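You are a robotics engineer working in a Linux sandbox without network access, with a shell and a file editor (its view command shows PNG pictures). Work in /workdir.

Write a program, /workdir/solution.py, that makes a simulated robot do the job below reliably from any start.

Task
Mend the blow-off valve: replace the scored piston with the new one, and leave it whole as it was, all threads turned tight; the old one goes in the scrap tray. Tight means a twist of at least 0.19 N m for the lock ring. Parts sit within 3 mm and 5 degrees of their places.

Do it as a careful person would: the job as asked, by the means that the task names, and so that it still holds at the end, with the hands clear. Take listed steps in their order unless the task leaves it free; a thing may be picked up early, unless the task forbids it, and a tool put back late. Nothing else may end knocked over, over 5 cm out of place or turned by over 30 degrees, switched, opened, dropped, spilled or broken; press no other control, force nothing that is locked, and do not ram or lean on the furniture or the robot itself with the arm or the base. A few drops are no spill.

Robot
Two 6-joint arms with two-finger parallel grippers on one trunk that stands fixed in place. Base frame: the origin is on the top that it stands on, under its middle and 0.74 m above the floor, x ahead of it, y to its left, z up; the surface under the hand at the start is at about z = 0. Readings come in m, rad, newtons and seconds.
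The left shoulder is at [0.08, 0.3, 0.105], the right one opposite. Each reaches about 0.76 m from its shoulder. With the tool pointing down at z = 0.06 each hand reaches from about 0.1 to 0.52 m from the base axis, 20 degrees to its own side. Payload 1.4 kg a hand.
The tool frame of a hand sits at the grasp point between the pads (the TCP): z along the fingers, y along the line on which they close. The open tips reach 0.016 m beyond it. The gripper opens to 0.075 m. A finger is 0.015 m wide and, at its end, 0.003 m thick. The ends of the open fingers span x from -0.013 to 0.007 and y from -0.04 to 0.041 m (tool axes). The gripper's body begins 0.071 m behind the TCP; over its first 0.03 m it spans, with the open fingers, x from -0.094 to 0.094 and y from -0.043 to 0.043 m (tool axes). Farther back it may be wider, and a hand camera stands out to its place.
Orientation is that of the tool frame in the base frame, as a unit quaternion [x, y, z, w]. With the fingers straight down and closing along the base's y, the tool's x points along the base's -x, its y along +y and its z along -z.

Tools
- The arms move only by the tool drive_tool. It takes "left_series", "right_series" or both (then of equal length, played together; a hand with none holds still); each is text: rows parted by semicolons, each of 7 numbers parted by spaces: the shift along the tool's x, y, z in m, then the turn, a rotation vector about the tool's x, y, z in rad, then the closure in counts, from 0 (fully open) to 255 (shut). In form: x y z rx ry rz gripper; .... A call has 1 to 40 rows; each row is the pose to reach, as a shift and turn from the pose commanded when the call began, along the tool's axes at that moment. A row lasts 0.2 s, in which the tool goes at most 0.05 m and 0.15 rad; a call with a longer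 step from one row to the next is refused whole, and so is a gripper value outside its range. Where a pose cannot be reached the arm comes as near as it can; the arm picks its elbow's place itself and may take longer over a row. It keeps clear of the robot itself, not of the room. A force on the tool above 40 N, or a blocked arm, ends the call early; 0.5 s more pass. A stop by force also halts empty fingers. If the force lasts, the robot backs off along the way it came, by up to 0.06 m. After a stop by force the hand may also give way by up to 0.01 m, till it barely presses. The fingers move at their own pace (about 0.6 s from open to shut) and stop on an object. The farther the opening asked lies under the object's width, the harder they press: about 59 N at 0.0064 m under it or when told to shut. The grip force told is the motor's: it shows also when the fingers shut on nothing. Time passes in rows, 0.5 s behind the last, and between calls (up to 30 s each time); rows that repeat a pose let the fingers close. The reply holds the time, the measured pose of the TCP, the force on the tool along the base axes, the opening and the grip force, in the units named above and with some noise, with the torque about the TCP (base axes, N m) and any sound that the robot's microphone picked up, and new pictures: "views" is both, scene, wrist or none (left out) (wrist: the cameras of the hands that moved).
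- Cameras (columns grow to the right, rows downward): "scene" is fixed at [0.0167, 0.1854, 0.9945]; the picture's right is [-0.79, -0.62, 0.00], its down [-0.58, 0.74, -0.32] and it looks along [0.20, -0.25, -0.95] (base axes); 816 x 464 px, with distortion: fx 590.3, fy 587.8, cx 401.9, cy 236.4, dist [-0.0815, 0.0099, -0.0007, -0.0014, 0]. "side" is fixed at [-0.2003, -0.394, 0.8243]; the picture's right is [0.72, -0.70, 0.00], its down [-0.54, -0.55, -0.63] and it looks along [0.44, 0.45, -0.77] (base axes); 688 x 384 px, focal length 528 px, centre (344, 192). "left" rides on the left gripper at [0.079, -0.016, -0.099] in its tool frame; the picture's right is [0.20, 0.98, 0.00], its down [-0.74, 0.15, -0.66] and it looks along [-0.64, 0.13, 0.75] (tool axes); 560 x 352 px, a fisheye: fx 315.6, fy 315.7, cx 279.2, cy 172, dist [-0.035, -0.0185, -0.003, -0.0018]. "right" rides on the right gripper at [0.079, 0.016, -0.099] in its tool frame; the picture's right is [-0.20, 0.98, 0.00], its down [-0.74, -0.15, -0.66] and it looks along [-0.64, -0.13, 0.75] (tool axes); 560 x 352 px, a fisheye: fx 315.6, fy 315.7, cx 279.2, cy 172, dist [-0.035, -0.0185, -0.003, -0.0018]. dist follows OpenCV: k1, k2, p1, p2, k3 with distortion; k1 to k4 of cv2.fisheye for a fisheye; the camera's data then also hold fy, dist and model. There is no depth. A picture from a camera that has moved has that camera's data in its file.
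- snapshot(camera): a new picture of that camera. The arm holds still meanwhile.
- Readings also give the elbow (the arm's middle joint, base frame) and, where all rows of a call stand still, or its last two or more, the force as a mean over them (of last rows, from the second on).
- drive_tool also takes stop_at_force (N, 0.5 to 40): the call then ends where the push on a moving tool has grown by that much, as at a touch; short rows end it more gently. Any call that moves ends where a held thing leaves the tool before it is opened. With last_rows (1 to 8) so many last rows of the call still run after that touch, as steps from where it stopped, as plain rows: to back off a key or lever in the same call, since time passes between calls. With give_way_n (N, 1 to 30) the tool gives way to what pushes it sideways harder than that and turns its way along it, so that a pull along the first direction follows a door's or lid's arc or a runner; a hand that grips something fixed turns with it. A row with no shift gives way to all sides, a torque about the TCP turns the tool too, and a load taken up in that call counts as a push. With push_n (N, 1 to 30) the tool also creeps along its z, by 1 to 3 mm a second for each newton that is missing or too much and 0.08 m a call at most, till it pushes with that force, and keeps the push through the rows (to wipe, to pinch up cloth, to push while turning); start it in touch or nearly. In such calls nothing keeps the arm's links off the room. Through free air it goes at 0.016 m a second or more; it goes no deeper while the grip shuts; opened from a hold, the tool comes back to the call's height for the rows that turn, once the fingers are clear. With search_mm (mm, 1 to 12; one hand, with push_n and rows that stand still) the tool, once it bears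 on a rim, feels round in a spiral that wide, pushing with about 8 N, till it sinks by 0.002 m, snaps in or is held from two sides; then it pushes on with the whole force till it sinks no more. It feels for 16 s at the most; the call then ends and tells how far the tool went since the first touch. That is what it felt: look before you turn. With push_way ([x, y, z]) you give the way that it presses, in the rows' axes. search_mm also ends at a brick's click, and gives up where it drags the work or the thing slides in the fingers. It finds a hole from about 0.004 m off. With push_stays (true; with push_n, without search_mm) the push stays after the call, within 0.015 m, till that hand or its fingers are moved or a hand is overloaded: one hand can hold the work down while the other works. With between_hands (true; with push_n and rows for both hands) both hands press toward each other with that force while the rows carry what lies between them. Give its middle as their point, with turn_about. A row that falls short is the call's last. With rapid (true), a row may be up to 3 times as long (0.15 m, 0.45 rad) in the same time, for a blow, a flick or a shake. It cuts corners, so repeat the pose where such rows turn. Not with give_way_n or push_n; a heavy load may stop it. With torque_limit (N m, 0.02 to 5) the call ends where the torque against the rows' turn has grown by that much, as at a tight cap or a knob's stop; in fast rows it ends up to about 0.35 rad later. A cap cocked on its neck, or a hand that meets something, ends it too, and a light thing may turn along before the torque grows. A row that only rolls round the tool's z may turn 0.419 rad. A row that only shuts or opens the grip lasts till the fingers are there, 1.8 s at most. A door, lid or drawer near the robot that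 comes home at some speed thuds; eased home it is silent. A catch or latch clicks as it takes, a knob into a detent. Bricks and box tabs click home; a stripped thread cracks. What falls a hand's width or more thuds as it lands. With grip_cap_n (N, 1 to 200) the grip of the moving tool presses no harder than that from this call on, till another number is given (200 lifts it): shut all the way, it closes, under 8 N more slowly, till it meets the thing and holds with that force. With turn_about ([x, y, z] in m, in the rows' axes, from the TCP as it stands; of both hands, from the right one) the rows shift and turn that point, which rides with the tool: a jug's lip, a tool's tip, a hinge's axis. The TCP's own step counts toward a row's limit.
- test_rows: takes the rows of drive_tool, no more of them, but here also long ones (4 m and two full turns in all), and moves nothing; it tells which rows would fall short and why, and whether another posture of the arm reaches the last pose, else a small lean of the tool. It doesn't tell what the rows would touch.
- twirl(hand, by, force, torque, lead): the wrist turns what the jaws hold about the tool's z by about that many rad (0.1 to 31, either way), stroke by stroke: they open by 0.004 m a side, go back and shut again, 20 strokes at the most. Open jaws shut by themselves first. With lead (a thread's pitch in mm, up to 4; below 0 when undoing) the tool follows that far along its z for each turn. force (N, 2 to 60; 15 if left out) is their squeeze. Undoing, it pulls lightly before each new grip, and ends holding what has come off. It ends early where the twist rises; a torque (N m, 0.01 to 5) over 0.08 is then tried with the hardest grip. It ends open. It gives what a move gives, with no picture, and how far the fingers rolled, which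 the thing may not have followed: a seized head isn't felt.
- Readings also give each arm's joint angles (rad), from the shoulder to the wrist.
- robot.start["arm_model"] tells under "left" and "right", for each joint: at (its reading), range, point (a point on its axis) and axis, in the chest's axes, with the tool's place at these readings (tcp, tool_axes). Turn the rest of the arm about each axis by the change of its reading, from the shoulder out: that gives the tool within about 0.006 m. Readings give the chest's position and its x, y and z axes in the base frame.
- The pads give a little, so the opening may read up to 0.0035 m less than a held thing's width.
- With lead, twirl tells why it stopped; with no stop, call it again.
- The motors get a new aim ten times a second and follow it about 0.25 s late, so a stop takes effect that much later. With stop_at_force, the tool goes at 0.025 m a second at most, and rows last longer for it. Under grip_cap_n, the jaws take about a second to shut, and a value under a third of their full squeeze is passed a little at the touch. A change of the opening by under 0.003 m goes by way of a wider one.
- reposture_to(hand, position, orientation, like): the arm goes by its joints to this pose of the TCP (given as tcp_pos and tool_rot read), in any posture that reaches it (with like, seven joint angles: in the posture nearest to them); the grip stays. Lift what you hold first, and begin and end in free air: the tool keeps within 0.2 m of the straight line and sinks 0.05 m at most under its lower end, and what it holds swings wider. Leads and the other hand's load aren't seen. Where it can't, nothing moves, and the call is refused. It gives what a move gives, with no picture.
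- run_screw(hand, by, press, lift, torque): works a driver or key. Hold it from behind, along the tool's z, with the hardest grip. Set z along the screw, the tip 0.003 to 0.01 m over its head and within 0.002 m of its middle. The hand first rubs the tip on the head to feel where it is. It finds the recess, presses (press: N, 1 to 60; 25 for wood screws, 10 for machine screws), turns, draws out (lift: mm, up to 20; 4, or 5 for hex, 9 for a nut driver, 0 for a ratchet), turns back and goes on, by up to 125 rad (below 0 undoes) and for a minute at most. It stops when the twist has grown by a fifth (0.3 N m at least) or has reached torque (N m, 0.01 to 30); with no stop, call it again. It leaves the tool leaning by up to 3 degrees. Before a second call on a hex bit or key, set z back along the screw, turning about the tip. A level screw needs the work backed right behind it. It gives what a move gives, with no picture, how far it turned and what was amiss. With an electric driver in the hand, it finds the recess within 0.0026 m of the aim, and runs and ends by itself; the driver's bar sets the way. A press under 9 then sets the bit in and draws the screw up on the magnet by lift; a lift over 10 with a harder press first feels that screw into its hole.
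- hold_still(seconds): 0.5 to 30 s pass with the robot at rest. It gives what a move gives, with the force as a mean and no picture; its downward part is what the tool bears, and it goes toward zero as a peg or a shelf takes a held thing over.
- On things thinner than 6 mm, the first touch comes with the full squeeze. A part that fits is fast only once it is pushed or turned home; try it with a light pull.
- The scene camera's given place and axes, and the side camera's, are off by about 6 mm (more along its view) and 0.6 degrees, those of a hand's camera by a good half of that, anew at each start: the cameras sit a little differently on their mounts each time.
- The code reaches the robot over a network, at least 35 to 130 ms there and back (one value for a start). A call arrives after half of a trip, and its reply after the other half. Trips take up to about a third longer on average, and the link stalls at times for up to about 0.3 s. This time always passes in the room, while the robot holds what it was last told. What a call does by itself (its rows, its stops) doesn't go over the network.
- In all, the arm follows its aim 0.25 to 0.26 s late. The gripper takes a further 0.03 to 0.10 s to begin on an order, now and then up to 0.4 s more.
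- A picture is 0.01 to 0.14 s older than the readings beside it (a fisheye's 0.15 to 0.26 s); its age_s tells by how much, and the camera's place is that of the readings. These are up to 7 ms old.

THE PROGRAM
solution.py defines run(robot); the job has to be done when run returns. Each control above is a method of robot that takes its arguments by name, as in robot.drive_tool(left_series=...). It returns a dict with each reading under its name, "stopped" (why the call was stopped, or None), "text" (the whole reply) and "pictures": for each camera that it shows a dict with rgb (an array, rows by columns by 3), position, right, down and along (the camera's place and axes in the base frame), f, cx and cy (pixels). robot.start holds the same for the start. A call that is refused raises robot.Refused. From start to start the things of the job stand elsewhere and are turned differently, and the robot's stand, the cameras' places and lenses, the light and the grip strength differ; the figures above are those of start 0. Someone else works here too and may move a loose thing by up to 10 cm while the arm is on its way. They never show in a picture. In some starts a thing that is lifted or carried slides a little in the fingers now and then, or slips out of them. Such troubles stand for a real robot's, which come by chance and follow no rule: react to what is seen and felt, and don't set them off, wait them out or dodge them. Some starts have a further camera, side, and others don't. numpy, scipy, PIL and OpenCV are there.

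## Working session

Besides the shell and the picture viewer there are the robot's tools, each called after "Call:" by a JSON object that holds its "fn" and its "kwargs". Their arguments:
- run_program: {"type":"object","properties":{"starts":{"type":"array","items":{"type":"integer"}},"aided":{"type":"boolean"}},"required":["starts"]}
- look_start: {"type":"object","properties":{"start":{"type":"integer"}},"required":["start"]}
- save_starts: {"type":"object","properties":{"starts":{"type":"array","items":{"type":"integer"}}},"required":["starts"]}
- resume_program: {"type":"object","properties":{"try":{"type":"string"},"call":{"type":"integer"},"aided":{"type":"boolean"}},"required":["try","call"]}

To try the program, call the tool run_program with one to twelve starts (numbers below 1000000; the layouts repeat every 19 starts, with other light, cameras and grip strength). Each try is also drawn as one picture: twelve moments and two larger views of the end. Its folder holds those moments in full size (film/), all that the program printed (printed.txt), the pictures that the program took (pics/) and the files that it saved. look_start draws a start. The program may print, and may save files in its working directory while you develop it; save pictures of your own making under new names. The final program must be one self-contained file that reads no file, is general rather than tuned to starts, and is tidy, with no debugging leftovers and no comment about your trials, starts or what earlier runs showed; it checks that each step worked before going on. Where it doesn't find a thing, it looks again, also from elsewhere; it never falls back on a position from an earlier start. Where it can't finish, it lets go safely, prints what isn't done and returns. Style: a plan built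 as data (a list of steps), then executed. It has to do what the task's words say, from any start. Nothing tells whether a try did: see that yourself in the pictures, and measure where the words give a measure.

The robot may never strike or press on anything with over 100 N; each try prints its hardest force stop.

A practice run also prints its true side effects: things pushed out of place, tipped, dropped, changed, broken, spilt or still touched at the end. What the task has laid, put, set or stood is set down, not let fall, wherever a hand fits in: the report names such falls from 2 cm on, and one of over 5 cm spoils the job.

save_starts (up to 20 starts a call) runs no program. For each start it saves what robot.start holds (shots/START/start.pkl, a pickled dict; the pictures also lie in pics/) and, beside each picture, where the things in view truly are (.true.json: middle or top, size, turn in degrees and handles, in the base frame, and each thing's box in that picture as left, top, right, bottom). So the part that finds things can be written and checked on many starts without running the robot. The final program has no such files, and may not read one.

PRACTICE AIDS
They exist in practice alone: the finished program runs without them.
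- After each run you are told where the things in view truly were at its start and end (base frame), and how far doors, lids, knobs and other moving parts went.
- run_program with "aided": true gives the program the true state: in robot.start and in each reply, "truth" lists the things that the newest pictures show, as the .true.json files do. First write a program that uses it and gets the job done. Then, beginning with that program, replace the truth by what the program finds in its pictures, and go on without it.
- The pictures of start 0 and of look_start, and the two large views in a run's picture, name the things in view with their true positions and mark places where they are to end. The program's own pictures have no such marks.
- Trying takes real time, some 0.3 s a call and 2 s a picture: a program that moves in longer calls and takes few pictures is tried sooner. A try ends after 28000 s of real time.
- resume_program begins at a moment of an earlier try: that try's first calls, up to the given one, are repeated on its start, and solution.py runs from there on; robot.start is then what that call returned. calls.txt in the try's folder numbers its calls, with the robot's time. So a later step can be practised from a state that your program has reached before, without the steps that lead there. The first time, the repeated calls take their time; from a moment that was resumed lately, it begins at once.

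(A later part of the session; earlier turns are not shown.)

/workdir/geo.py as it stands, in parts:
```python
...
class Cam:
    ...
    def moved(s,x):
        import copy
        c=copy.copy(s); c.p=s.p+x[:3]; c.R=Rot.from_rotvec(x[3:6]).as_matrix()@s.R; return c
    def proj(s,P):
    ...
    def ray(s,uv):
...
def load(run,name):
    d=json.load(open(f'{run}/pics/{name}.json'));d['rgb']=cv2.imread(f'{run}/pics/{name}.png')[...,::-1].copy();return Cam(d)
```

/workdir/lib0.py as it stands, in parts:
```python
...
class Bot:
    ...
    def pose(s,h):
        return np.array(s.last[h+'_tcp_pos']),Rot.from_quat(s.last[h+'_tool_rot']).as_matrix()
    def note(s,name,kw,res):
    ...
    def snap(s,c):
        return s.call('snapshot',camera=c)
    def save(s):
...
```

View /workdir/v/m.png

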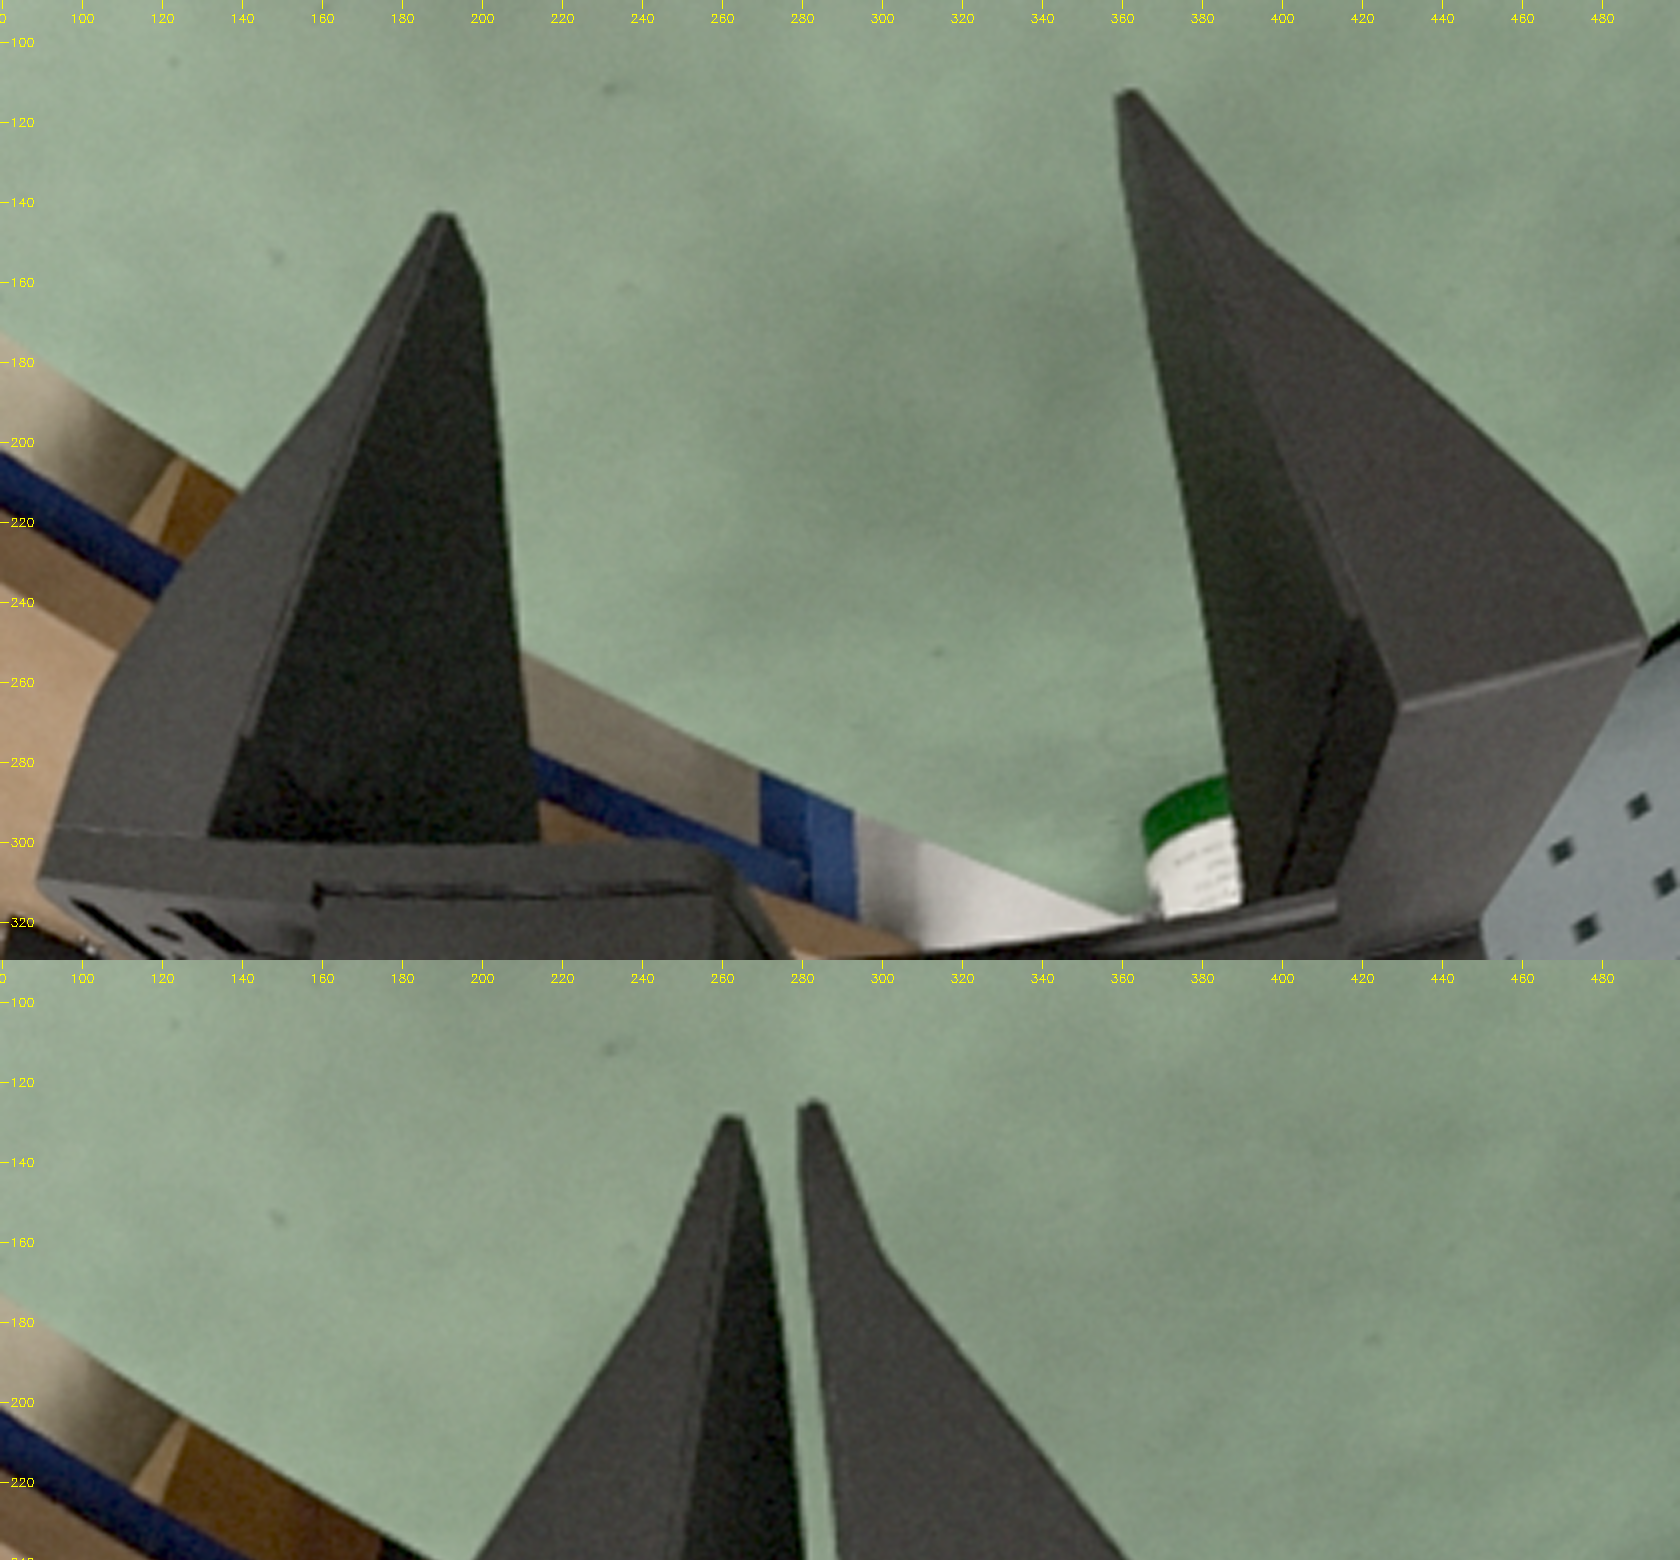

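```bash
cd /workdir && cat > fingerfit.py <<'E'
from geo import *
import glob
from scipy.ndimage import map_coordinates, gaussian_filter
def nominal(h,c):
    sg=1 if h=='right' else -1
    import copy;c=copy.copy(c)
    a=np.array([-0.6427,-0.1336*sg,0.7544]);a/=np.linalg.norm(a)
    r=np.array([-0.2030*sg,0.9792,0]);r-=a*(a@r);r/=np.linalg.norm(r)
    c.R=np.array([r,np.cross(a,r),a]).T;c.p=np.array([0.0791,0.0162*sg,-0.099]);return c
data=[]
for s in range(19):
    d=pickle.load(open(f'shots/{s}/start.pkl','rb'))
    for h in ['left','right']: data.append(((s,h),nominal(h,Cam(d['pictures'][h])),d[h+'_width']))
RR={'left':[],'right':[]}
for s in (6,14):
    st,log=pickle.load(open(f'runs/003_start{s}/log.pkl','rb'));last=st
    for n,kw,r in log:
        if n!='snapshot': last=r;continue
        h=kw['camera'];c=Cam(r['pictures'][h])
        R=Rot.from_quat(last[h+'_tool_rot']).as_matrix();RR[h].append(np.r_[R.T@(c.p-last[h+'_tcp_pos']),(R.T@c.R).T.ravel()])
        if last[h+'_width']<0.07: data.append(((s,h),nominal(h,c),last[h+'_width']))
for h in RR: print(h,np.mean(RR[h],0),np.std(RR[h],0))
c=nominal('right',load('runs/003_start6','004_right'))
P=np.array([[481,226],[391,146],[364,112],[358.3,113.5],[359.5,133],[388,293]]);M=np.array([[103,262],[161,186],[187,143],[193,143],[200,160],[212,280]])
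def pts(V,w,sg): return np.c_[V[:,0],sg*(w/2+V[:,1]),V[:,2]]
def f(x):
    V=x[:18].reshape(6,3);cc=c.moved(np.r_[x[18:],0,0,0])
    return np.r_[(cc.proj(pts(V,.0751,1))-P).ravel(),(cc.proj(pts(V,.0751,-1))-M).ravel(),V[3:,1]*1e4,x[18:]*100]
r=least_squares(f,np.zeros(21));V=r.x[:18].reshape(6,3);print(V,r.x[18:],r.fun)
def samples(V,w):
    A=[];B=[];S=[];seg=[]
    for sg in (1,-1):
        p=pts(V,w,sg)
        for i,n in enumerate([14,8,2,4,20]):
            t=np.linspace(0.1,0.9,n)[:,None] if n>2 else np.array([[.4],[.6]])
            A.append(p[i]+(p[i+1]-p[i])*t);B.append(np.tile(p[i+1]-p[i],(n,1)));S+=[sg]*n;seg+=[i]*n
    return np.vstack(A),np.vstack(B),np.array(S),np.array(seg)
def normals(c,V,w):
    A,B,S,seg=samples(V,w);u=c.proj(A);t=c.proj(A+B*1e-3)-u;t/=np.linalg.norm(t,axis=1,keepdims=True)
    return u,np.c_[-t[:,1],t[:,0]]*S[:,None]
keys=sorted({d[0] for d in data});X={k:np.zeros(6) for k in keys}
G=[gaussian_filter(np.sqrt(d[1].rgb.astype(float).mean(2)),0.6) for d in data]
for (k,c,w),g in list(zip(data,G))[:38]:
    u,n=normals(c,V,w);gy,gx=np.gradient(g);best=(-1e9,)
    for dx in np.arange(-.008,.0081,.001):
      for dy in np.arange(-.008,.0081,.001):
        for dz in np.arange(-.009,.0091,.003):
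            d=c.R@[dx,dy,dz];u=c.moved(np.r_[d,0,0,0]).proj(samples(V,w)[0]) if 0 else None
            if best==(-1e9,): A=samples(V,w)[0]
            u=np.clip(np.round(c.proj(A-d)).astype(int),0,[559,351])
            sc=np.clip(gx[u[:,1],u[:,0]]*n[:,0]+gy[u[:,1],u[:,0]]*n[:,1],-.3,.3).sum()
            if sc>best[0]: best=(sc,d)
    X[k][:3]=best[1]
for reach in (5,3,2,2):
    obs=[]
    for (k,c,w),g in zip(data,G):
        u,n=normals(c.moved(X[k]),V,w);s=np.arange(-reach-1,reach+1.01,.25)
        q=u[:,None]+n[:,None]*s[None,:,None];pr=map_coordinates(g,[q[...,1],q[...,0]],order=3,mode='nearest')
        d=(pr[:,4:]-pr[:,:-4]);j=d.argmax(1);off=s[2:-2][j];ok=(d.max(1)>0.35)&(j>0)&(j<d.shape[1]-1)
        if w<0.03: ok&=~((samples(V,w)[3]>=3)&(samples(V,w)[2]==(1 if k[1]=='right' else -1)))
        obs.append((u+n*off[:,None],n,ok))
    def F(x):
        V=x[:18].reshape(6,3);o=[];xs=x[18:].reshape(-1,6)
        for (k,c,w),(t,n,ok) in zip(data,obs):
            o.append((((c.moved(xs[keys.index(k)]).proj(samples(V,w)[0])-t)*n).sum(1))[ok])
        return np.concatenate(o+[(xs/[.003,.003,.003,.006,.006,.006]).ravel()*.3,V[3:,1]*1e4,(V-V0).ravel()*100])
    V0=V.copy()
    r=least_squares(F,np.r_[V.ravel(),np.concatenate([X[k] for k in keys])],loss='soft_l1',f_scale=.3,x_scale=1e-3,max_nfev=6)
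    V=r.x[:18].reshape(6,3);xs=r.x[18:].reshape(-1,6);X=dict(zip(keys,xs))
    print(reach,np.median(abs(r.fun)),np.percentile(abs(r.fun),95));print(V*1000)
print(xs.mean(0),xs.std(0))
for k in keys: print(k,X[k][:3]*1000,np.degrees(X[k][3:]))
pickle.dump((V,X),open('finger.pkl','wb'))
E
time python3 fingerfit.py
```

```text
left [ 0.0793 -0.0162 -0.0991  0.2026  0.9793  0.     -0.7389  0.1529 -0.6562 -0.6426  0.133   0.7546] [0.0006 0.0007 0.0002 0.0009 0.0002 0.0017 0.0012 0.0015 0.0013 0.0013 0.0012 0.0012]
right [ 0.0792  0.0165 -0.099  -0.2031  0.9792 -0.0003 -0.7385 -0.1534 -0.6566 -0.6429 -0.1332  0.7543] [0.0004 0.0004 0.0002 0.0011 0.0002 0.0015 0.0012 0.0015 0.0013 0.0013 0.0011 0.0012]
[[ 0.0019  0.0285 -0.0472]
 [ 0.0109  0.0055 -0.0153]
 [ 0.0088  0.0019  0.0134]
 [ 0.007  -0.      0.0155]
 [-0.0029 -0.      0.015 ]
 [-0.0395  0.     -0.0373]] [-0.      0.0015 -0.    ] [ -1.1157  -4.2632   0.2331   1.5208  -0.0016  -0.0109   0.5559   0.2003   0.8587   0.0587  -4.1163 -14.9687  -0.0742   5.2765  -0.281   -1.6936   0.0024   0.0117   0.1477  -0.3415   0.2979  -0.2626
  -0.0334  16.5493  -0.0759  -0.1179   0.1929  -0.       0.1531  -0.    ]
5 0.38177063625828034 1.6062515335052967
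[[  5.0634  26.1003 -49.8267]
 [  9.0643   7.4889 -15.2621]
 [  8.546    2.1018  14.3043]
 [  8.1399   0.6125  14.9979]
 [ -4.7686   0.151   14.5829]
 [-42.9714   1.2708 -34.8997]]
3 0.23010658276302187 0.8587372797854095
[[  7.7353  24.1151 -51.2023]
 [  8.4045   7.6439 -13.823 ]
 [  7.7911   2.9157  14.2866]
 [  7.5496   0.3152  14.7054]
 [ -5.225    0.0419  13.8206]
 [-44.647    1.8844 -33.5833]]
2 0.14182990730804065 0.5946100250813774
[[  7.5414  23.7852 -51.4206]
 [  7.4007   7.5705 -12.2837]
 [  7.1527   2.7064  15.7297]
 [  6.264    0.4315  15.8121]
 [ -6.0558  -0.0926  13.3385]
 [-44.3098   2.0975 -29.9937]]
2 0.15803604994662168 0.5480962303357308
[[  7.5325  23.7878 -51.4197]
 [  7.3876   7.5613 -12.2272]
 [  7.2231   2.6857  15.5987]
 [  6.1992   0.3605  15.7114]
 [ -6.3417  -0.0722  13.0282]
 [-44.2294   2.0388 -30.0425]]
[ 0.0017  0.     -0.0018 -0.0024  0.     -0.0009] [0.003  0.0023 0.0037 0.0026 0.0035 0.0026]
(0, 'left') [-0.2799  2.6135  2.3656] [-0.3992 -0.2115 -0.1216]
(0, 'right') [1.6241 0.8757 1.2998] [-0.1007  0.0414 -0.0282]
(1, 'left') [ 2.4588 -2.6673 -3.0764] [-0.2194 -0.0215 -0.0321]
(1, 'right') [ 2.5365 -5.4748 -1.8474] [-0.1403 -0.307  -0.1877]
(2, 'left') [ 5.1587 -0.2759 -6.0621] [0.038  0.1249 0.0856]
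(2, 'right') [ 3.4162  0.9774 -9.8679] [-0.0216 -0.2506 -0.2082]
(3, 'left') [ 4.9219 -2.0696 -0.5909] [ 0.0448 -0.2654 -0.2265]
(3, 'right') [ 8.1661  1.0019 -4.7415] [-0.2476  0.1201 -0.2684]
(4, 'left') [4.1408 0.0869 0.9121] [-0.2677 -0.0066 -0.1499]
(4, 'right') [ 7.3437 -2.3025 -4.4349] [-0.0043  0.2453 -0.4056]
(5, 'left') [-0.2166  1.0047  5.4535] [-0.1675  0.1876 -0.0263]
(5, 'right') [-3.5622 -0.2092  0.3794] [-0.2041 -0.2543 -0.0278]
(6, 'left') [ 0.5947  3.1263 -1.2979] [-0.0219  0.2388  0.127 ]
(6, 'right') [ 0.0055  1.4747 -1.7973] [-0.1594  0.2138 -0.0843]
(7, 'left') [-3.8662  2.6748  4.2853] [-0.2942  0.0741  0.4051]
(7, 'right') [ 0.6688 -0.8643 -3.1066] [-0.104   0.2511 -0.2302]
(8, 'left') [-1.0311  2.5253 -0.3079] [-0.1578  0.181  -0.0001]
(8, 'right') [ 1.2875  0.1495 -4.0272] [-0.0646  0.0134 -0.0919]
(9, 'left') [0.4041 1.235  1.0372] [ 0.0279  0.0035 -0.0844]
(9, 'right') [-0.0524  1.962   1.8258] [-0.2352  0.2202  0.0407]
(10, 'left') [-3.0022  2.5415  3.3053] [-0.1764 -0.0086 -0.1344]
(10, 'right') [ 0.4186  1.8461 -4.9164] [-0.0942  0.2229 -0.1819]
(11, 'left') [ 4.2507  3.1984 -2.1261] [-0.1643 -0.1613 -0.0375]
(11, 'right') [ 1.679   0.1359 -6.4489] [-0.062  -0.3602  0.1072]
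(12, 'left') [ 6.1339 -4.9171 -7.0167] [-0.0733 -0.1568 -0.158 ]
(12, 'right') [-1.712  -4.2466 -2.6657] [ 0.0197 -0.0644 -0.0505]
(13, 'left') [-2.675  -0.3399 -1.6653] [-0.5695 -0.1308  0.0457]
(13, 'right') [ 1.2953 -3.9713  3.5601] [-0.1552 -0.1079  0.033 ]
(14, 'left') [ 2.0624  1.9315 -3.7332] [ 0.1985  0.0215 -0.0035]
(14, 'right') [ 0.5147  0.3006 -0.5888] [-0.4092  0.2695 -0.0666]
(15, 'left') [ 5.313  -3.6222 -9.1999] [0.1307 0.0019 0.1916]
(15, 'right') [-0.2257  0.943  -2.6232] [-0.1392 -0.4221 -0.2027]
(16, 'left') [ 5.3731 -0.645  -1.8573] [-0.091  0.241  0.105]
(16, 'right') [ 4.4825 -0.4588 -9.3817] [-0.3126 -0.2931  0.2347]
(17, 'left') [ 5.7903 -0.1931 -1.0279] [-0.3139 -0.0098 -0.1527]
(17, 'right') [-0.8189  3.3863  0.2813] [-0.1994  0.3169 -0.0508]
(18, 'left') [ 1.092  -0.2901  3.4956] [ 0.0403  0.2186 -0.0914]
(18, 'right') [ 1.1546 -0.6009 -1.3885] [-0.1112 -0.1676  0.035 ]
real	1m7.404s
user	1m9.934s
sys	0m0.785s
```

```bash
cd /workdir && cat > fingerfit2.py <<'E'
exec(open('fingerfit.py').read().split("c=nominal('right',load")[0])
V1,X=pickle.load(open('finger.pkl','rb'))
V=np.array([V1,V1])
V[:,5]=[-0.044,0,-0.03]
keys=sorted({d[0] for d in data})
G=[gaussian_filter(np.sqrt(d[1].rgb.astype(float).mean(2)),0.6) for d in data]
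NS=[14,8,2,4,20]
def samples(V,w,h):
    A=[];B=[];S=[];seg=[]
    for j,sg in enumerate((1,-1)):
        sg*=1 if h=='right' else -1
        p=np.c_[V[j,:,0],sg*(w/2+V[j,:,1]),V[j,:,2]]
        for i,n in enumerate(NS):
            t=np.linspace(0.12,0.88,n)[:,None] if n>2 else np.array([[.4],[.6]])
            A.append(p[i]+(p[i+1]-p[i])*t);B.append(np.tile(p[i+1]-p[i],(n,1)));S+=[sg]*n;seg+=[i+5*j]*n
    return np.vstack(A),np.vstack(B),np.array(S),np.array(seg)
def normals(c,V,w,h):
    A,B,S,seg=samples(V,w,h);u=c.proj(A);t=c.proj(A+B*1e-3)-u;t/=np.linalg.norm(t,axis=1,keepdims=True)
    return u,np.c_[-t[:,1],t[:,0]]*S[:,None],seg
for it,reach in enumerate((6,4,3,3,2,2,2,2,2,2)):
    J=[];r=[];sg=[]
    N=36+6*len(keys)
    for (k,c,w),g in zip(data,G):
        u,n,seg=normals(c.moved(X[k]),V,w,k[1]);s=np.arange(-reach-1,reach+1.01,.25)
        q=u[:,None]+n[:,None]*s[None,:,None];pr=map_coordinates(g,[q[...,1],q[...,0]],order=3,mode='nearest')
        d=(pr[:,4:]-pr[:,:-4]);j=d.argmax(1);off=s[2:-2][j];ok=(d.max(1)>0.35)&(j>0)&(j<d.shape[1]-1)
        if w<0.04: ok&=~((seg==3)|(seg==4))
        jj=np.zeros((len(u),N))
        for i in range(36):
            W=V.copy();W.flat[i]+=1e-5;jj[:,i]=((c.moved(X[k]).proj(samples(W,w,k[1])[0])-u)*n).sum(1)/1e-5
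        A=samples(V,w,k[1])[0]
        for i in range(6):
            jj[:,36+6*keys.index(k)+i]=((c.moved(X[k]+np.eye(6)[i]*1e-5).proj(A)-u)*n).sum(1)/1e-5
        wt=np.sqrt(1/(1+(off/(0.25*reach))**2))*ok
        J.append(jj*wt[:,None]);r.append(off*wt);sg.append(np.c_[seg,off][ok])
    J=np.vstack(J);r=np.concatenate(r);sg=np.vstack(sg)
    xs=np.array([X[k] for k in keys])
    H=J.T@J/0.3**2;b=J.T@r/.3**2
    pw=np.tile(1/np.array([.003,.003,.003,.0035,.0035,.0035])**2,len(keys));H[36:,36:]+=np.diag(pw);b[36:]-=pw*xs.ravel()
    H[:36,:36]+=np.eye(36)/.004**2
    for j in range(2):
        for i in (3,4,5):
            m=j*18+i*3+1;H[m,m]+=1e10;b[m]-=1e10*V.flat[m]
    d=np.linalg.solve(H,b);V=V+d[:36].reshape(2,6,3);xs+=d[36:].reshape(-1,6);X=dict(zip(keys,xs))
    print(reach,np.round([np.median(abs(sg[sg[:,0]==i,1])) for i in range(10)],2),np.round([np.mean(sg[sg[:,0]==i,1]) for i in range(10)],2))
print(V*1000);print(xs.mean(0),xs.std(0))
pickle.dump((V,X),open('finger2.pkl','wb'))
k,c,w=data[13];im=cv2.resize(c.rgb[...,::-1],None,fx=3,fy=3,interpolation=cv2.INTER_CUBIC)
for u in c.moved(X[k]).proj(samples(V,w,k[1])[0]): cv2.circle(im,tuple(np.round(u*3+1).astype(int)),1,(0,0,255),-1)
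cv2.imwrite('v/m.png',im[270:950,250:1550]);print(k,X[k])
E
time python3 fingerfit2.py
```

```text
left [ 0.0793 -0.0162 -0.0991  0.2026  0.9793  0.     -0.7389  0.1529 -0.6562 -0.6426  0.133   0.7546] [0.0006 0.0007 0.0002 0.0009 0.0002 0.0017 0.0012 0.0015 0.0013 0.0013 0.0012 0.0012]
right [ 0.0792  0.0165 -0.099  -0.2031  0.9792 -0.0003 -0.7385 -0.1534 -0.6566 -0.6429 -0.1332  0.7543] [0.0004 0.0004 0.0002 0.0011 0.0002 0.0015 0.0012 0.0015 0.0013 0.0013 0.0011 0.0012]
6 [0.   0.   0.25 0.25 2.   0.   0.   0.25 0.25 1.75] [ 0.1   0.09  0.07 -0.16 -2.06  0.09 -0.05 -0.1   0.05 -1.94]
4 [0.   0.25 0.25 0.25 0.25 0.   0.   0.25 0.25 0.5 ] [ 0.04  0.02  0.   -0.11  0.07  0.02 -0.02  0.    0.08  0.12]
3 [0.   0.25 0.25 0.25 0.25 0.   0.25 0.25 0.25 0.25] [ 0.01  0.01  0.02 -0.08 -0.08  0.01 -0.    0.    0.03 -0.07]
3 [0.   0.25 0.25 0.25 0.25 0.   0.   0.25 0.25 0.25] [ 0.03  0.01  0.   -0.09 -0.1   0.02 -0.01  0.01  0.03 -0.09]
2 [0.   0.25 0.25 0.25 0.25 0.   0.   0.25 0.25 0.25] [ 0.01 -0.    0.01 -0.08 -0.09  0.01 -0.    0.01  0.03 -0.1 ]
2 [0.   0.25 0.25 0.25 0.25 0.   0.   0.25 0.25 0.25] [ 0.01 -0.01  0.03 -0.09 -0.11  0.01 -0.01  0.    0.02 -0.11]
2 [0.   0.25 0.25 0.25 0.25 0.   0.   0.25 0.25 0.25] [ 0.01 -0.01  0.01 -0.09 -0.11  0.01 -0.    0.01  0.02 -0.11]
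2 [0.   0.25 0.25 0.25 0.25 0.   0.   0.25 0.25 0.25] [ 0.02 -0.    0.02 -0.07 -0.11  0.01 -0.    0.01  0.01 -0.11]
2 [0.   0.25 0.25 0.25 0.25 0.   0.   0.25 0.25 0.25] [ 0.01 -0.    0.02 -0.05 -0.1   0.01 -0.    0.    0.01 -0.11]
2 [0.   0.25 0.25 0.25 0.25 0.   0.   0.25 0.25 0.25] [ 0.02 -0.    0.02 -0.03 -0.11  0.01  0.    0.01  0.01 -0.11]
[[[  5.336   24.8005 -51.0081]
  [  5.4457   7.6637 -10.2034]
  [  5.4038   2.6981  17.6597]
  [  4.8421   0.002   16.7412]
  [-11.4543   0.0247  11.2525]
  [-31.6686   0.0251 -26.58  ]]

 [[  5.8821  24.4124 -51.2188]
  [  6.1724   7.0992 -10.6099]
  [  6.3045   2.1997  16.1198]
  [  5.2621   0.0001  16.3991]
  [ -6.6291   0.0256  15.9478]
  [-33.9518   0.026  -20.1578]]]
[ 0.      0.      0.     -0.0023  0.     -0.0007] [0.0029 0.0024 0.0036 0.0025 0.0032 0.0023]
(6, 'right') [-0.0018  0.0021  0.0007 -0.0002  0.0014  0.0035]
real	0m8.692s
user	0m9.415s
sys	0m0.279s
```

View /workdir/v/m.png

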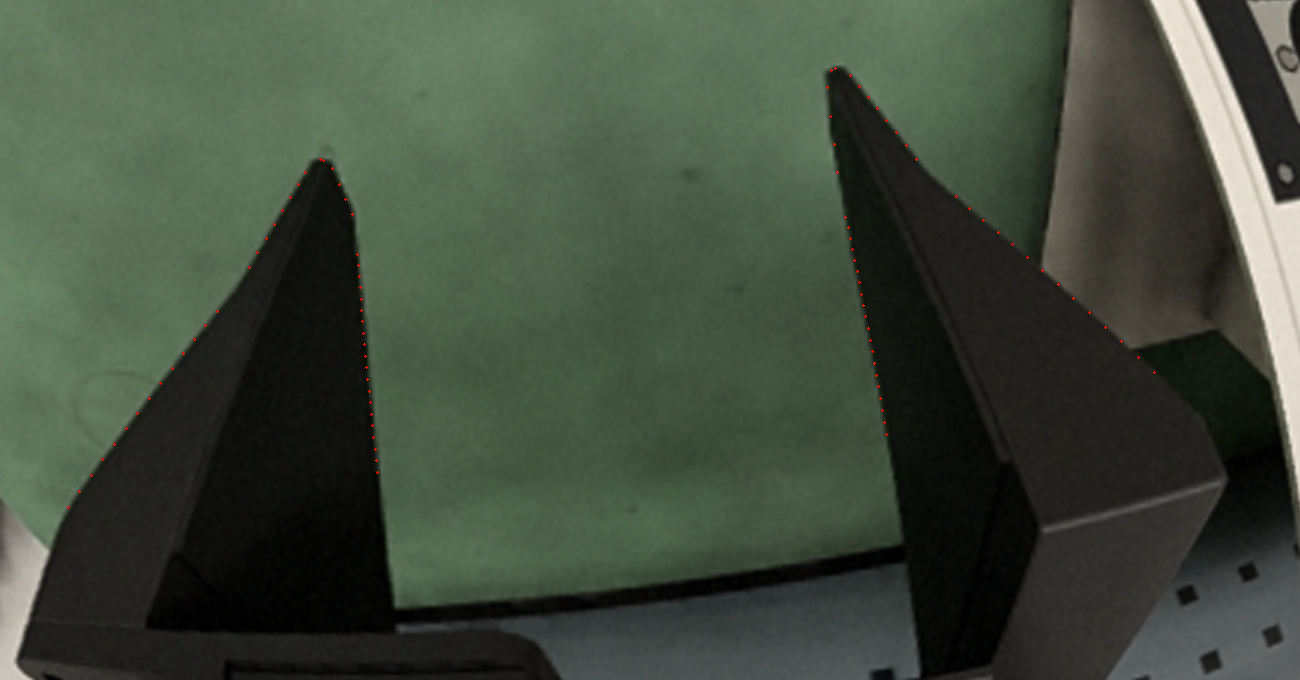

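```bash
cd /workdir && cat > vis.py <<'E'
from geo import *
import copy
from scipy.ndimage import map_coordinates
def T_(R=np.eye(3),p=(0,0,0)):
    T=np.eye(4);T[:3,:3]=R;T[:3,3]=p;return T
def app(T,P): return P@T[:3,:3].T+T[:3,3]
inv=np.linalg.inv
def rv(v): return Rot.from_rotvec(v).as_matrix()
def nudge(T,x): return T_(rv(x[3:])@T[:3,:3],T[:3,3]+x[:3])
def diff(A,B): return np.r_[A[:3,3]-B[:3,3],Rot.from_matrix(A[:3,:3]@B[:3,:3].T).as_rotvec()]
FING=np.array([[[5.3,24.8,-51.0],[5.45,7.66,-10.2],[5.4,2.7,17.66],[4.84,0,16.74],[-11.45,0,11.25],[-31.67,0,-26.58]],[[5.88,24.41,-51.22],[6.17,7.1,-10.61],[6.3,2.2,16.12],[5.26,0,16.4],[-6.63,0,15.95],[-33.95,0,-20.16]]])/1000
def mount0(h):
    sg=1 if h=='right' else -1
    a=np.array([-0.6427,-0.1336*sg,0.7544]);a/=np.linalg.norm(a)
    r=np.array([-0.2030*sg,0.9792,0]);r-=a*(a@r);r/=np.linalg.norm(r)
    return T_(np.array([r,np.cross(a,r),a]).T,[0.0791,0.0162*sg,-0.099])
def at(c,T):
    c=copy.copy(c);c.p=T[:3,3].copy();c.R=T[:3,:3].copy();return c
def finger_mask(c,mount,h,w):
    c=at(c,mount);m=np.zeros(c.rgb.shape[:2],np.uint8)
    for j,sg in enumerate((1,-1)):
        sg*=1 if h=='right' else -1
        for inner in ([*FING[j,4:],[-0.058,0,-0.07]],[[0.006,0,-0.07]]):
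            V=np.array([[0.006,0.028,-0.075],[0.006,0.027,-0.056],*FING[j,:4],*inner,[0.006,0.0,-0.085]])
            V=np.c_[V[:,0],sg*(w/2+V[:,1]),V[:,2]]
            V=np.vstack([a+(b-a)*np.linspace(0,1,5)[:,None] for a,b in zip(V,np.roll(V,-1,0))])
            cv2.fillPoly(m,[np.round(c.proj(V)).astype(np.int32)],1)
    m[292:]=1
    return cv2.dilate(m,np.ones((7,7),np.uint8))>0
class Box:
    def __init__(s,hx,hy,z0,z1,lower=True): s.hx,s.hy,s.z0,s.z1,s.lower=hx,hy,z0,z1,lower
    def inside(s,P): return (abs(P[...,0])<s.hx-3e-4)&(abs(P[...,1])<s.hy-3e-4)&(P[...,2]<s.z1-3e-4)&(P[...,2]>s.z0-1e-3)
    def edges(s,eye):
        c=np.array([[1,1],[-1,1],[-1,-1],[1,-1]])*[s.hx,s.hy];P=[];D=[]
        t=np.linspace(.04,.96,36 if s.lower else 18)[:,None]
        for z in [s.z1]+[s.z0]*s.lower:
            for a,b in zip(c,np.roll(c,-1,0)):
                P.append(np.c_[a+(b-a)*t,np.full(len(t),z)]);D.append(np.tile(np.r_[b-a,0]/np.linalg.norm(b-a),(len(t),1)))
        return np.vstack(P),np.vstack(D)
class Rev:
    "rows: (r,z,edge flag) from the bottom up"
    def __init__(s,prof,c=(0,0),hole=0,sides=True,holes=()): s.prof=np.array(prof,float);s.c=np.r_[c,0];s.hole=hole;s.sides=sides;s.holes=holes
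    def inside(s,P):
        P=P-s.c;r=np.hypot(P[...,0],P[...,1]);z=P[...,2];zz=s.prof[:,1]+1e-7*np.arange(len(s.prof))
        return (r<np.minimum(np.interp(z+2e-4,zz,s.prof[:,0],0,0),np.interp(z-2e-4,zz,s.prof[:,0],0,0))-2e-4)&(r>s.hole+2e-4*(s.hole>0)-1e-9)
    def edges(s,eye):
        e=eye-s.c;az=np.arctan2(e[1],e[0]);d=np.hypot(e[0],e[1]);P=[];D=[]
        for r,z,n in list(s.prof)+list(s.holes):
            if n:
                a=az+np.arange(int(n))*2*np.pi/n;P.append(np.c_[r*np.cos(a),r*np.sin(a),a*0+z]);D.append(np.c_[-np.sin(a),np.cos(a),a*0])
        for (r0,z0,_),(r1,z1,_) in zip(s.prof,s.prof[1:]):
            if s.sides and z1-z0>0.0045:
                cs=(r0+(r1-r0)*(e[2]-z0)/(z1-z0))/max(d,1e-6)
                for sg in (1,-1):
                    a=az+sg*np.arccos(np.clip(cs,-1,1));u=np.array([np.cos(a),np.sin(a),0]);A=r0*u+[0,0,z0];B=r1*u+[0,0,z1]
                    t=np.linspace(.12,.88,s.sides if s.sides>1 else 8)[:,None];P.append(A+(B-A)*t);D.append(np.tile((B-A)/np.linalg.norm(B-A),(len(t),1)))
        if not P: return np.zeros((0,3)),np.zeros((0,3))
        return np.vstack(P)+s.c,np.vstack(D)
class Horn:
    def inside(s,P): return (P[...,0]<0)&(P[...,0]>-0.053)&(np.hypot(P[...,1],P[...,2]-0.032)<0.017)
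    def edges(s,eye): return np.zeros((0,3)),np.zeros((0,3))
STEPS=np.r_[np.arange(1,20)*0.0008,np.arange(0.016,0.15,0.003)]
def edges(shape,T,c):
    eye=app(inv(T),c.p);E=[s.edges(eye) for s in shape]
    return app(T,np.vstack([e[0] for e in E])),np.vstack([e[1] for e in E])@T[:3,:3].T
def visible(P,c,bodies,mask):
    r=c.p-P;r/=np.linalg.norm(r,axis=1,keepdims=True);Q=P[:,None]+r[:,None]*STEPS[None,:,None];ok=np.ones(len(P),bool)
    for shape,T in bodies:
        q=app(inv(T),Q)
        for s in shape: ok&=~s.inside(q).any(1)
    u=np.round(c.proj(P)).astype(int);H,W=c.rgb.shape[:2]
    ok&=(u[:,0]>4)&(u[:,0]<W-5)&(u[:,1]>4)&(u[:,1]<H-5)&((P-c.p)@c.R[:,2]>0.01)
    if mask is not None: ok&=~mask[np.clip(u[:,1],0,H-1),np.clip(u[:,0],0,W-1)]
    return ok
def normals(c,P,D):
    u=c.proj(P);t=c.proj(P+D*1e-4)-u;t/=np.linalg.norm(t,axis=1,keepdims=True)+1e-12
    return u,np.c_[-t[:,1],t[:,0]]
def prep(c):
    if not hasattr(c,'img'): c.img=cv2.GaussianBlur(c.rgb.astype(np.float32),(0,0),0.7)
    return c.img
def probe(c,u,n,reach):
    img=prep(c);s=np.arange(-reach-1,reach+1.01,.5);t=np.c_[n[:,1],-n[:,0]];pr=0
    for k in (-1,0,1):
        q=(u[:,None]+k*t[:,None]+n[:,None]*s[None,:,None]).astype(np.float32)
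        pr=pr+cv2.remap(img,q[...,0],q[...,1],cv2.INTER_CUBIC,borderMode=cv2.BORDER_REPLICATE)/3
    g=np.linalg.norm(pr[:,2:]-pr[:,:-2],axis=2);lev=pr[:,2:-2].mean(2)
    a,b,d=g[:,:-2],g[:,1:-1],g[:,2:];pk=(b>a)&(b>=d)
    off=s[2:-2]+0.25*(a-d)/np.minimum(a-2*b+d,-1e-6)*pk
    con=b/(lev+25)
    return off,pk*np.clip((con-0.04)/0.16,0,1)
def assign(off,wt,r,sig):
    k=wt*np.exp(-.5*((off-r[:,None])/sig)**2);tot=k.sum(1)
    return (k*off).sum(1)/(tot+1e-9),tot/(tot+0.15)
def jac(c,P,u,n,o):
    g=np.stack([((c.proj(P+e*1e-5)-u)*n).sum(1)/1e-5 for e in np.eye(3)],1)
    return np.c_[g,np.cross(P-o,g)]
def fit(c,shape,T0,sigma,others=(),mask=None,scales=(4,2.5,1.5,0.9,0.7),T=None):
    T=T0 if T is None else T;Pi=np.diag(1/np.asarray(sigma,float)**2)
    for sig in scales:
        P,D=edges(shape,T,c);ok=visible(P,c,[(shape,T),*others],mask);P,D=P[ok],D[ok]
        if len(P)<10: return T,0,None
        u,n=normals(c,P,D);off,wt=probe(c,u,n,np.ceil(2.5*sig));J=jac(c,P,u,n,T[:3,3]);x=np.zeros(6);e=diff(T,T0)
        for i in range(4):
            m,w=assign(off,wt,J@x,sig);W=w/(1.5*sig)**2
            H=J.T@(J*W[:,None])+Pi;x=np.linalg.solve(H,J.T@(W*m)-Pi@e)
        T=nudge(T,x)
    return T,w.mean(),H
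def search(c,shape,T,reach,others=(),mask=None,turns=(0,),zooms=(1,),step=2):
    img=cv2.GaussianBlur(c.rgb.astype(np.float32),(0,0),1.3);lev=img.mean(2,keepdims=True)+25
    gx=cv2.Sobel(img,-1,1,0)/8/lev;gy=cv2.Sobel(img,-1,0,1)/8/lev
    xx,xy,yy=(gx*gx).sum(2),(gx*gy).sum(2),(gy*gy).sum(2);maps=[]
    for a in np.arange(12)*np.pi/12:
        cs,sn=np.cos(a),np.sin(a);al=np.sqrt(np.maximum(xx*cs*cs+2*xy*cs*sn+yy*sn*sn,0));ac=np.sqrt(np.maximum(xx+yy-al*al,0))
        m=np.clip((al-1.5*ac)/0.1,0,1)
        if mask is not None: m[mask]=0.15
        maps.append(np.pad(m,reach+40,constant_values=0.15))
    P,D=edges(shape,T,c);ok=visible(P,c,[(shape,T),*others],None);P,D=P[ok],D[ok];best=(-1,)
    mid=P.mean(0);ray=mid-c.p;k=np.arange(-reach,reach+1,step)
    for tu in turns:
        for zo in zooms:
            R=rv(ray/np.linalg.norm(ray)*tu);M=T_(R,c.p+ray/zo-R@mid);u,n=normals(c,app(M,P),D@R.T);b=np.round(np.arctan2(n[:,1],n[:,0])*12/np.pi).astype(int)%12
            u=np.clip(np.round(u).astype(int),-39,np.array(c.rgb.shape[1::-1])+38)+40;S=0
            for (x,y),i in zip(u,b): S=S+maps[i][y:y+2*reach+1:step,x:x+2*reach+1:step]
            j,i=np.unravel_index(S.argmax(),S.shape)
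            if S[j,i]>best[0]: best=(S[j,i],M,k[i],k[j])
    sc,M,dx,dy=best;u=c.proj(mid);a,b=c.ray(u),c.ray(u+[dx,dy]);R=rv(np.cross(a,b))
    return T_(R,c.p-R@c.p)@M@T,sc/len(P)
def draw(c,bodies,mask=None,s=2,crop=None):
    im=cv2.resize((255*(c.rgb[...,::-1]/255.)**0.75).astype(np.uint8),None,fx=s,fy=s,interpolation=cv2.INTER_CUBIC)
    for (shape,T),col in zip(bodies,[(0,0,255),(0,255,255),(255,255,0),(255,0,255)]*3):
        P,D=edges(shape,T,c);P=P[visible(P,c,bodies,mask)]
        for u in c.proj(P): cv2.circle(im,tuple(np.round((u+.5)*s*8-4).astype(int)),7,col,-1,cv2.LINE_AA,3)
    if crop is not None:
        u=np.round(c.proj(crop[0])).astype(int);im=np.pad(im,((crop[2]*s,)*2,(crop[1]*s,)*2,(0,0)))
        u=np.clip(u,0,np.array(c.rgb.shape[1::-1]));im=im[u[1]*s:(u[1]+2*crop[2])*s,u[0]*s:(u[0]+2*crop[1])*s]
    return im[::-1,::-1].copy() if c.model=='fisheye' else im
def tile(ims,cols,out='v/m.png'):
    ims=list(ims)
    while len(ims)%cols: ims.append(ims[0]*0)
    cv2.imwrite(out,np.vstack([np.hstack(ims[i:i+cols]) for i in range(0,len(ims),cols)]))
def shots(run):
    st,log=pickle.load(open(f'{run}/log.pkl','rb'));last=st;o=[]
    for i,(n,kw,r) in enumerate(log):
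        if n!='snapshot': last={**last,**r};continue
        h=kw['camera'];o.append((i+1,h,Cam(r['pictures'][h]),last,r.get('truth')))
    return st,o
def toolT(last,h): return T_(Rot.from_quat(last[h+'_tool_rot']).as_matrix(),last[h+'_tcp_pos'])
E
cat > valvefit.py <<'E'
from vis import *
D0=dict(hx=.05,hy=.065,ph=.010,bx=.042,by=.057,bz=.013,br=.0038,fx=.023,fy=.041,fz=.015,body=.0215,rr=.029,rz0=.052,rz1=.072,dr=.019,dz0=.104,dr1=.016,dz1=.107,nr=.003,nz=.119)
def valve(d):
    S=[Box(d['hx'],d['hy'],0,d['ph']),Box(d['fx'],d['fy'],d['ph'],d['fz'],False),Horn()]
    S+=[Rev([(d['br'],d['ph'],0),(d['br'],d['bz'],8)],(a*d['bx'],b*d['by']),sides=False) for a in (1,-1) for b in (1,-1)]
    S+=[Rev([(d['body'],d['fz'],30),(d['body'],.052,0)]),Rev([(d['rr'],d['rz0'],40),(d['rr'],d['rz1'],40)]),Rev([(d['dr'],.072,0),(d['dr'],d['dz0'],36),(d['dr1'],d['dz1'],30),(d['nr'],d['dz1'],0),(d['nr'],d['nz'],0)])]
    return S
if __name__=='__main__':
    _,X=pickle.load(open('finger2.pkl','rb'));ims=[];views=[]
    for s,V in ((6,[.215,.03,0]),(14,[.265,-.02,0])):
        st,o=shots(f'runs/003_start{s}')
        for i,h,c,last,tr in o:
            if abs(last[h+'_tcp_pos'][1])>.3: continue
            M=nudge(mount0(h),X[s,h]);c=at(c,toolT(last,h)@M);mask=finger_mask(c,M,h,last[h+'_width']);S=valve(D0);T0=T_(p=V)
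            T,sc=search(c,S,T0,50,mask=mask,turns=(-.06,0,.06),zooms=(.94,1,1.06))
            T,q,H=fit(c,S,T,[.01]*3+[.1]*3,mask=mask)
            views.append([s,i,h,c,last,mask,T,M,T0]);print(s,i,h,'%.2f %.2f'%(sc,q),diff(T,T0)[:3]*1000,np.degrees(diff(T,T0)[3:]))
    pickle.dump(views,open('views.pkl','wb'))
    tile([draw(v[3],[(S,v[6])],v[5],2,(v[6][:3,3]+[0,0,.05],120,120)) for v in views[::7]][:12],4)
E
time python3 valvefit.py | awk 'NR%4==0'
```

```text
6 23 right 0.76 0.74 [ 5.0264  0.9241 -1.063 ] [-1.0211 -0.7192 -1.203 ]
6 31 right 0.70 0.77 [ 3.3886  0.3431 -0.6877] [-0.1245  0.3615 -1.331 ]
6 39 right 0.64 0.75 [1.7852 0.867  0.3068] [-0.5608  0.058  -0.6394]
6 47 right 0.57 0.74 [2.826  4.7547 2.3851] [ 0.8134  0.4692 -1.0693]
6 71 left 0.63 0.77 [-11.4158 -15.344   -0.1276] [-2.0035  2.1474 -0.2754]
6 79 left 0.63 0.73 [-11.7286 -13.5284  -4.0467] [-3.0196  3.072  -0.4613]
6 87 left 0.66 0.75 [ -9.0234 -14.7131  -0.2824] [-2.0465  1.2598  0.0697]
6 95 left 0.62 0.76 [ -9.53   -14.6652  -1.1434] [-1.8505  2.0761 -0.1079]
6 103 left 0.69 0.76 [ -8.2965 -16.4685   2.8758] [-2.0646  1.6609 -0.7007]
14 19 right 0.55 0.75 [  7.8944 -29.6129  -5.5211] [-5.2899  3.3839 -0.574 ]
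14 27 right 0.57 0.75 [  6.1089 -28.5617  -5.3767] [-5.1601  1.8956  0.1607]
14 35 right 0.59 0.72 [  9.6686 -32.0073  -2.9858] [-4.2103  3.1037 -0.208 ]
14 43 right 0.58 0.75 [  8.8338 -25.4037  -7.0984] [-5.4855  3.5026 -0.6052]
14 51 right 0.53 0.73 [  7.477  -30.3806  -2.237 ] [-5.0849  3.5771 -0.6293]
14 75 left 0.59 0.64 [-0.6159 11.5383 -2.6894] [1.6835 2.9127 1.9548]
14 83 left 0.64 0.75 [-1.4378 10.6789 -2.9449] [1.062  3.1474 1.9022]
14 91 left 0.65 0.70 [-1.5236 11.2439 -5.1094] [1.5602 1.3918 1.6037]
14 99 left 0.50 0.70 [ 3.5957  9.6917 -4.4432] [1.7773 2.9374 1.9516]
14 107 left 0.71 0.75 [ 0.6933 12.1472 -6.1298] [1.8484 3.0216 2.121 ]
real	0m15.445s
user	0m12.889s
sys	0m2.566s
```

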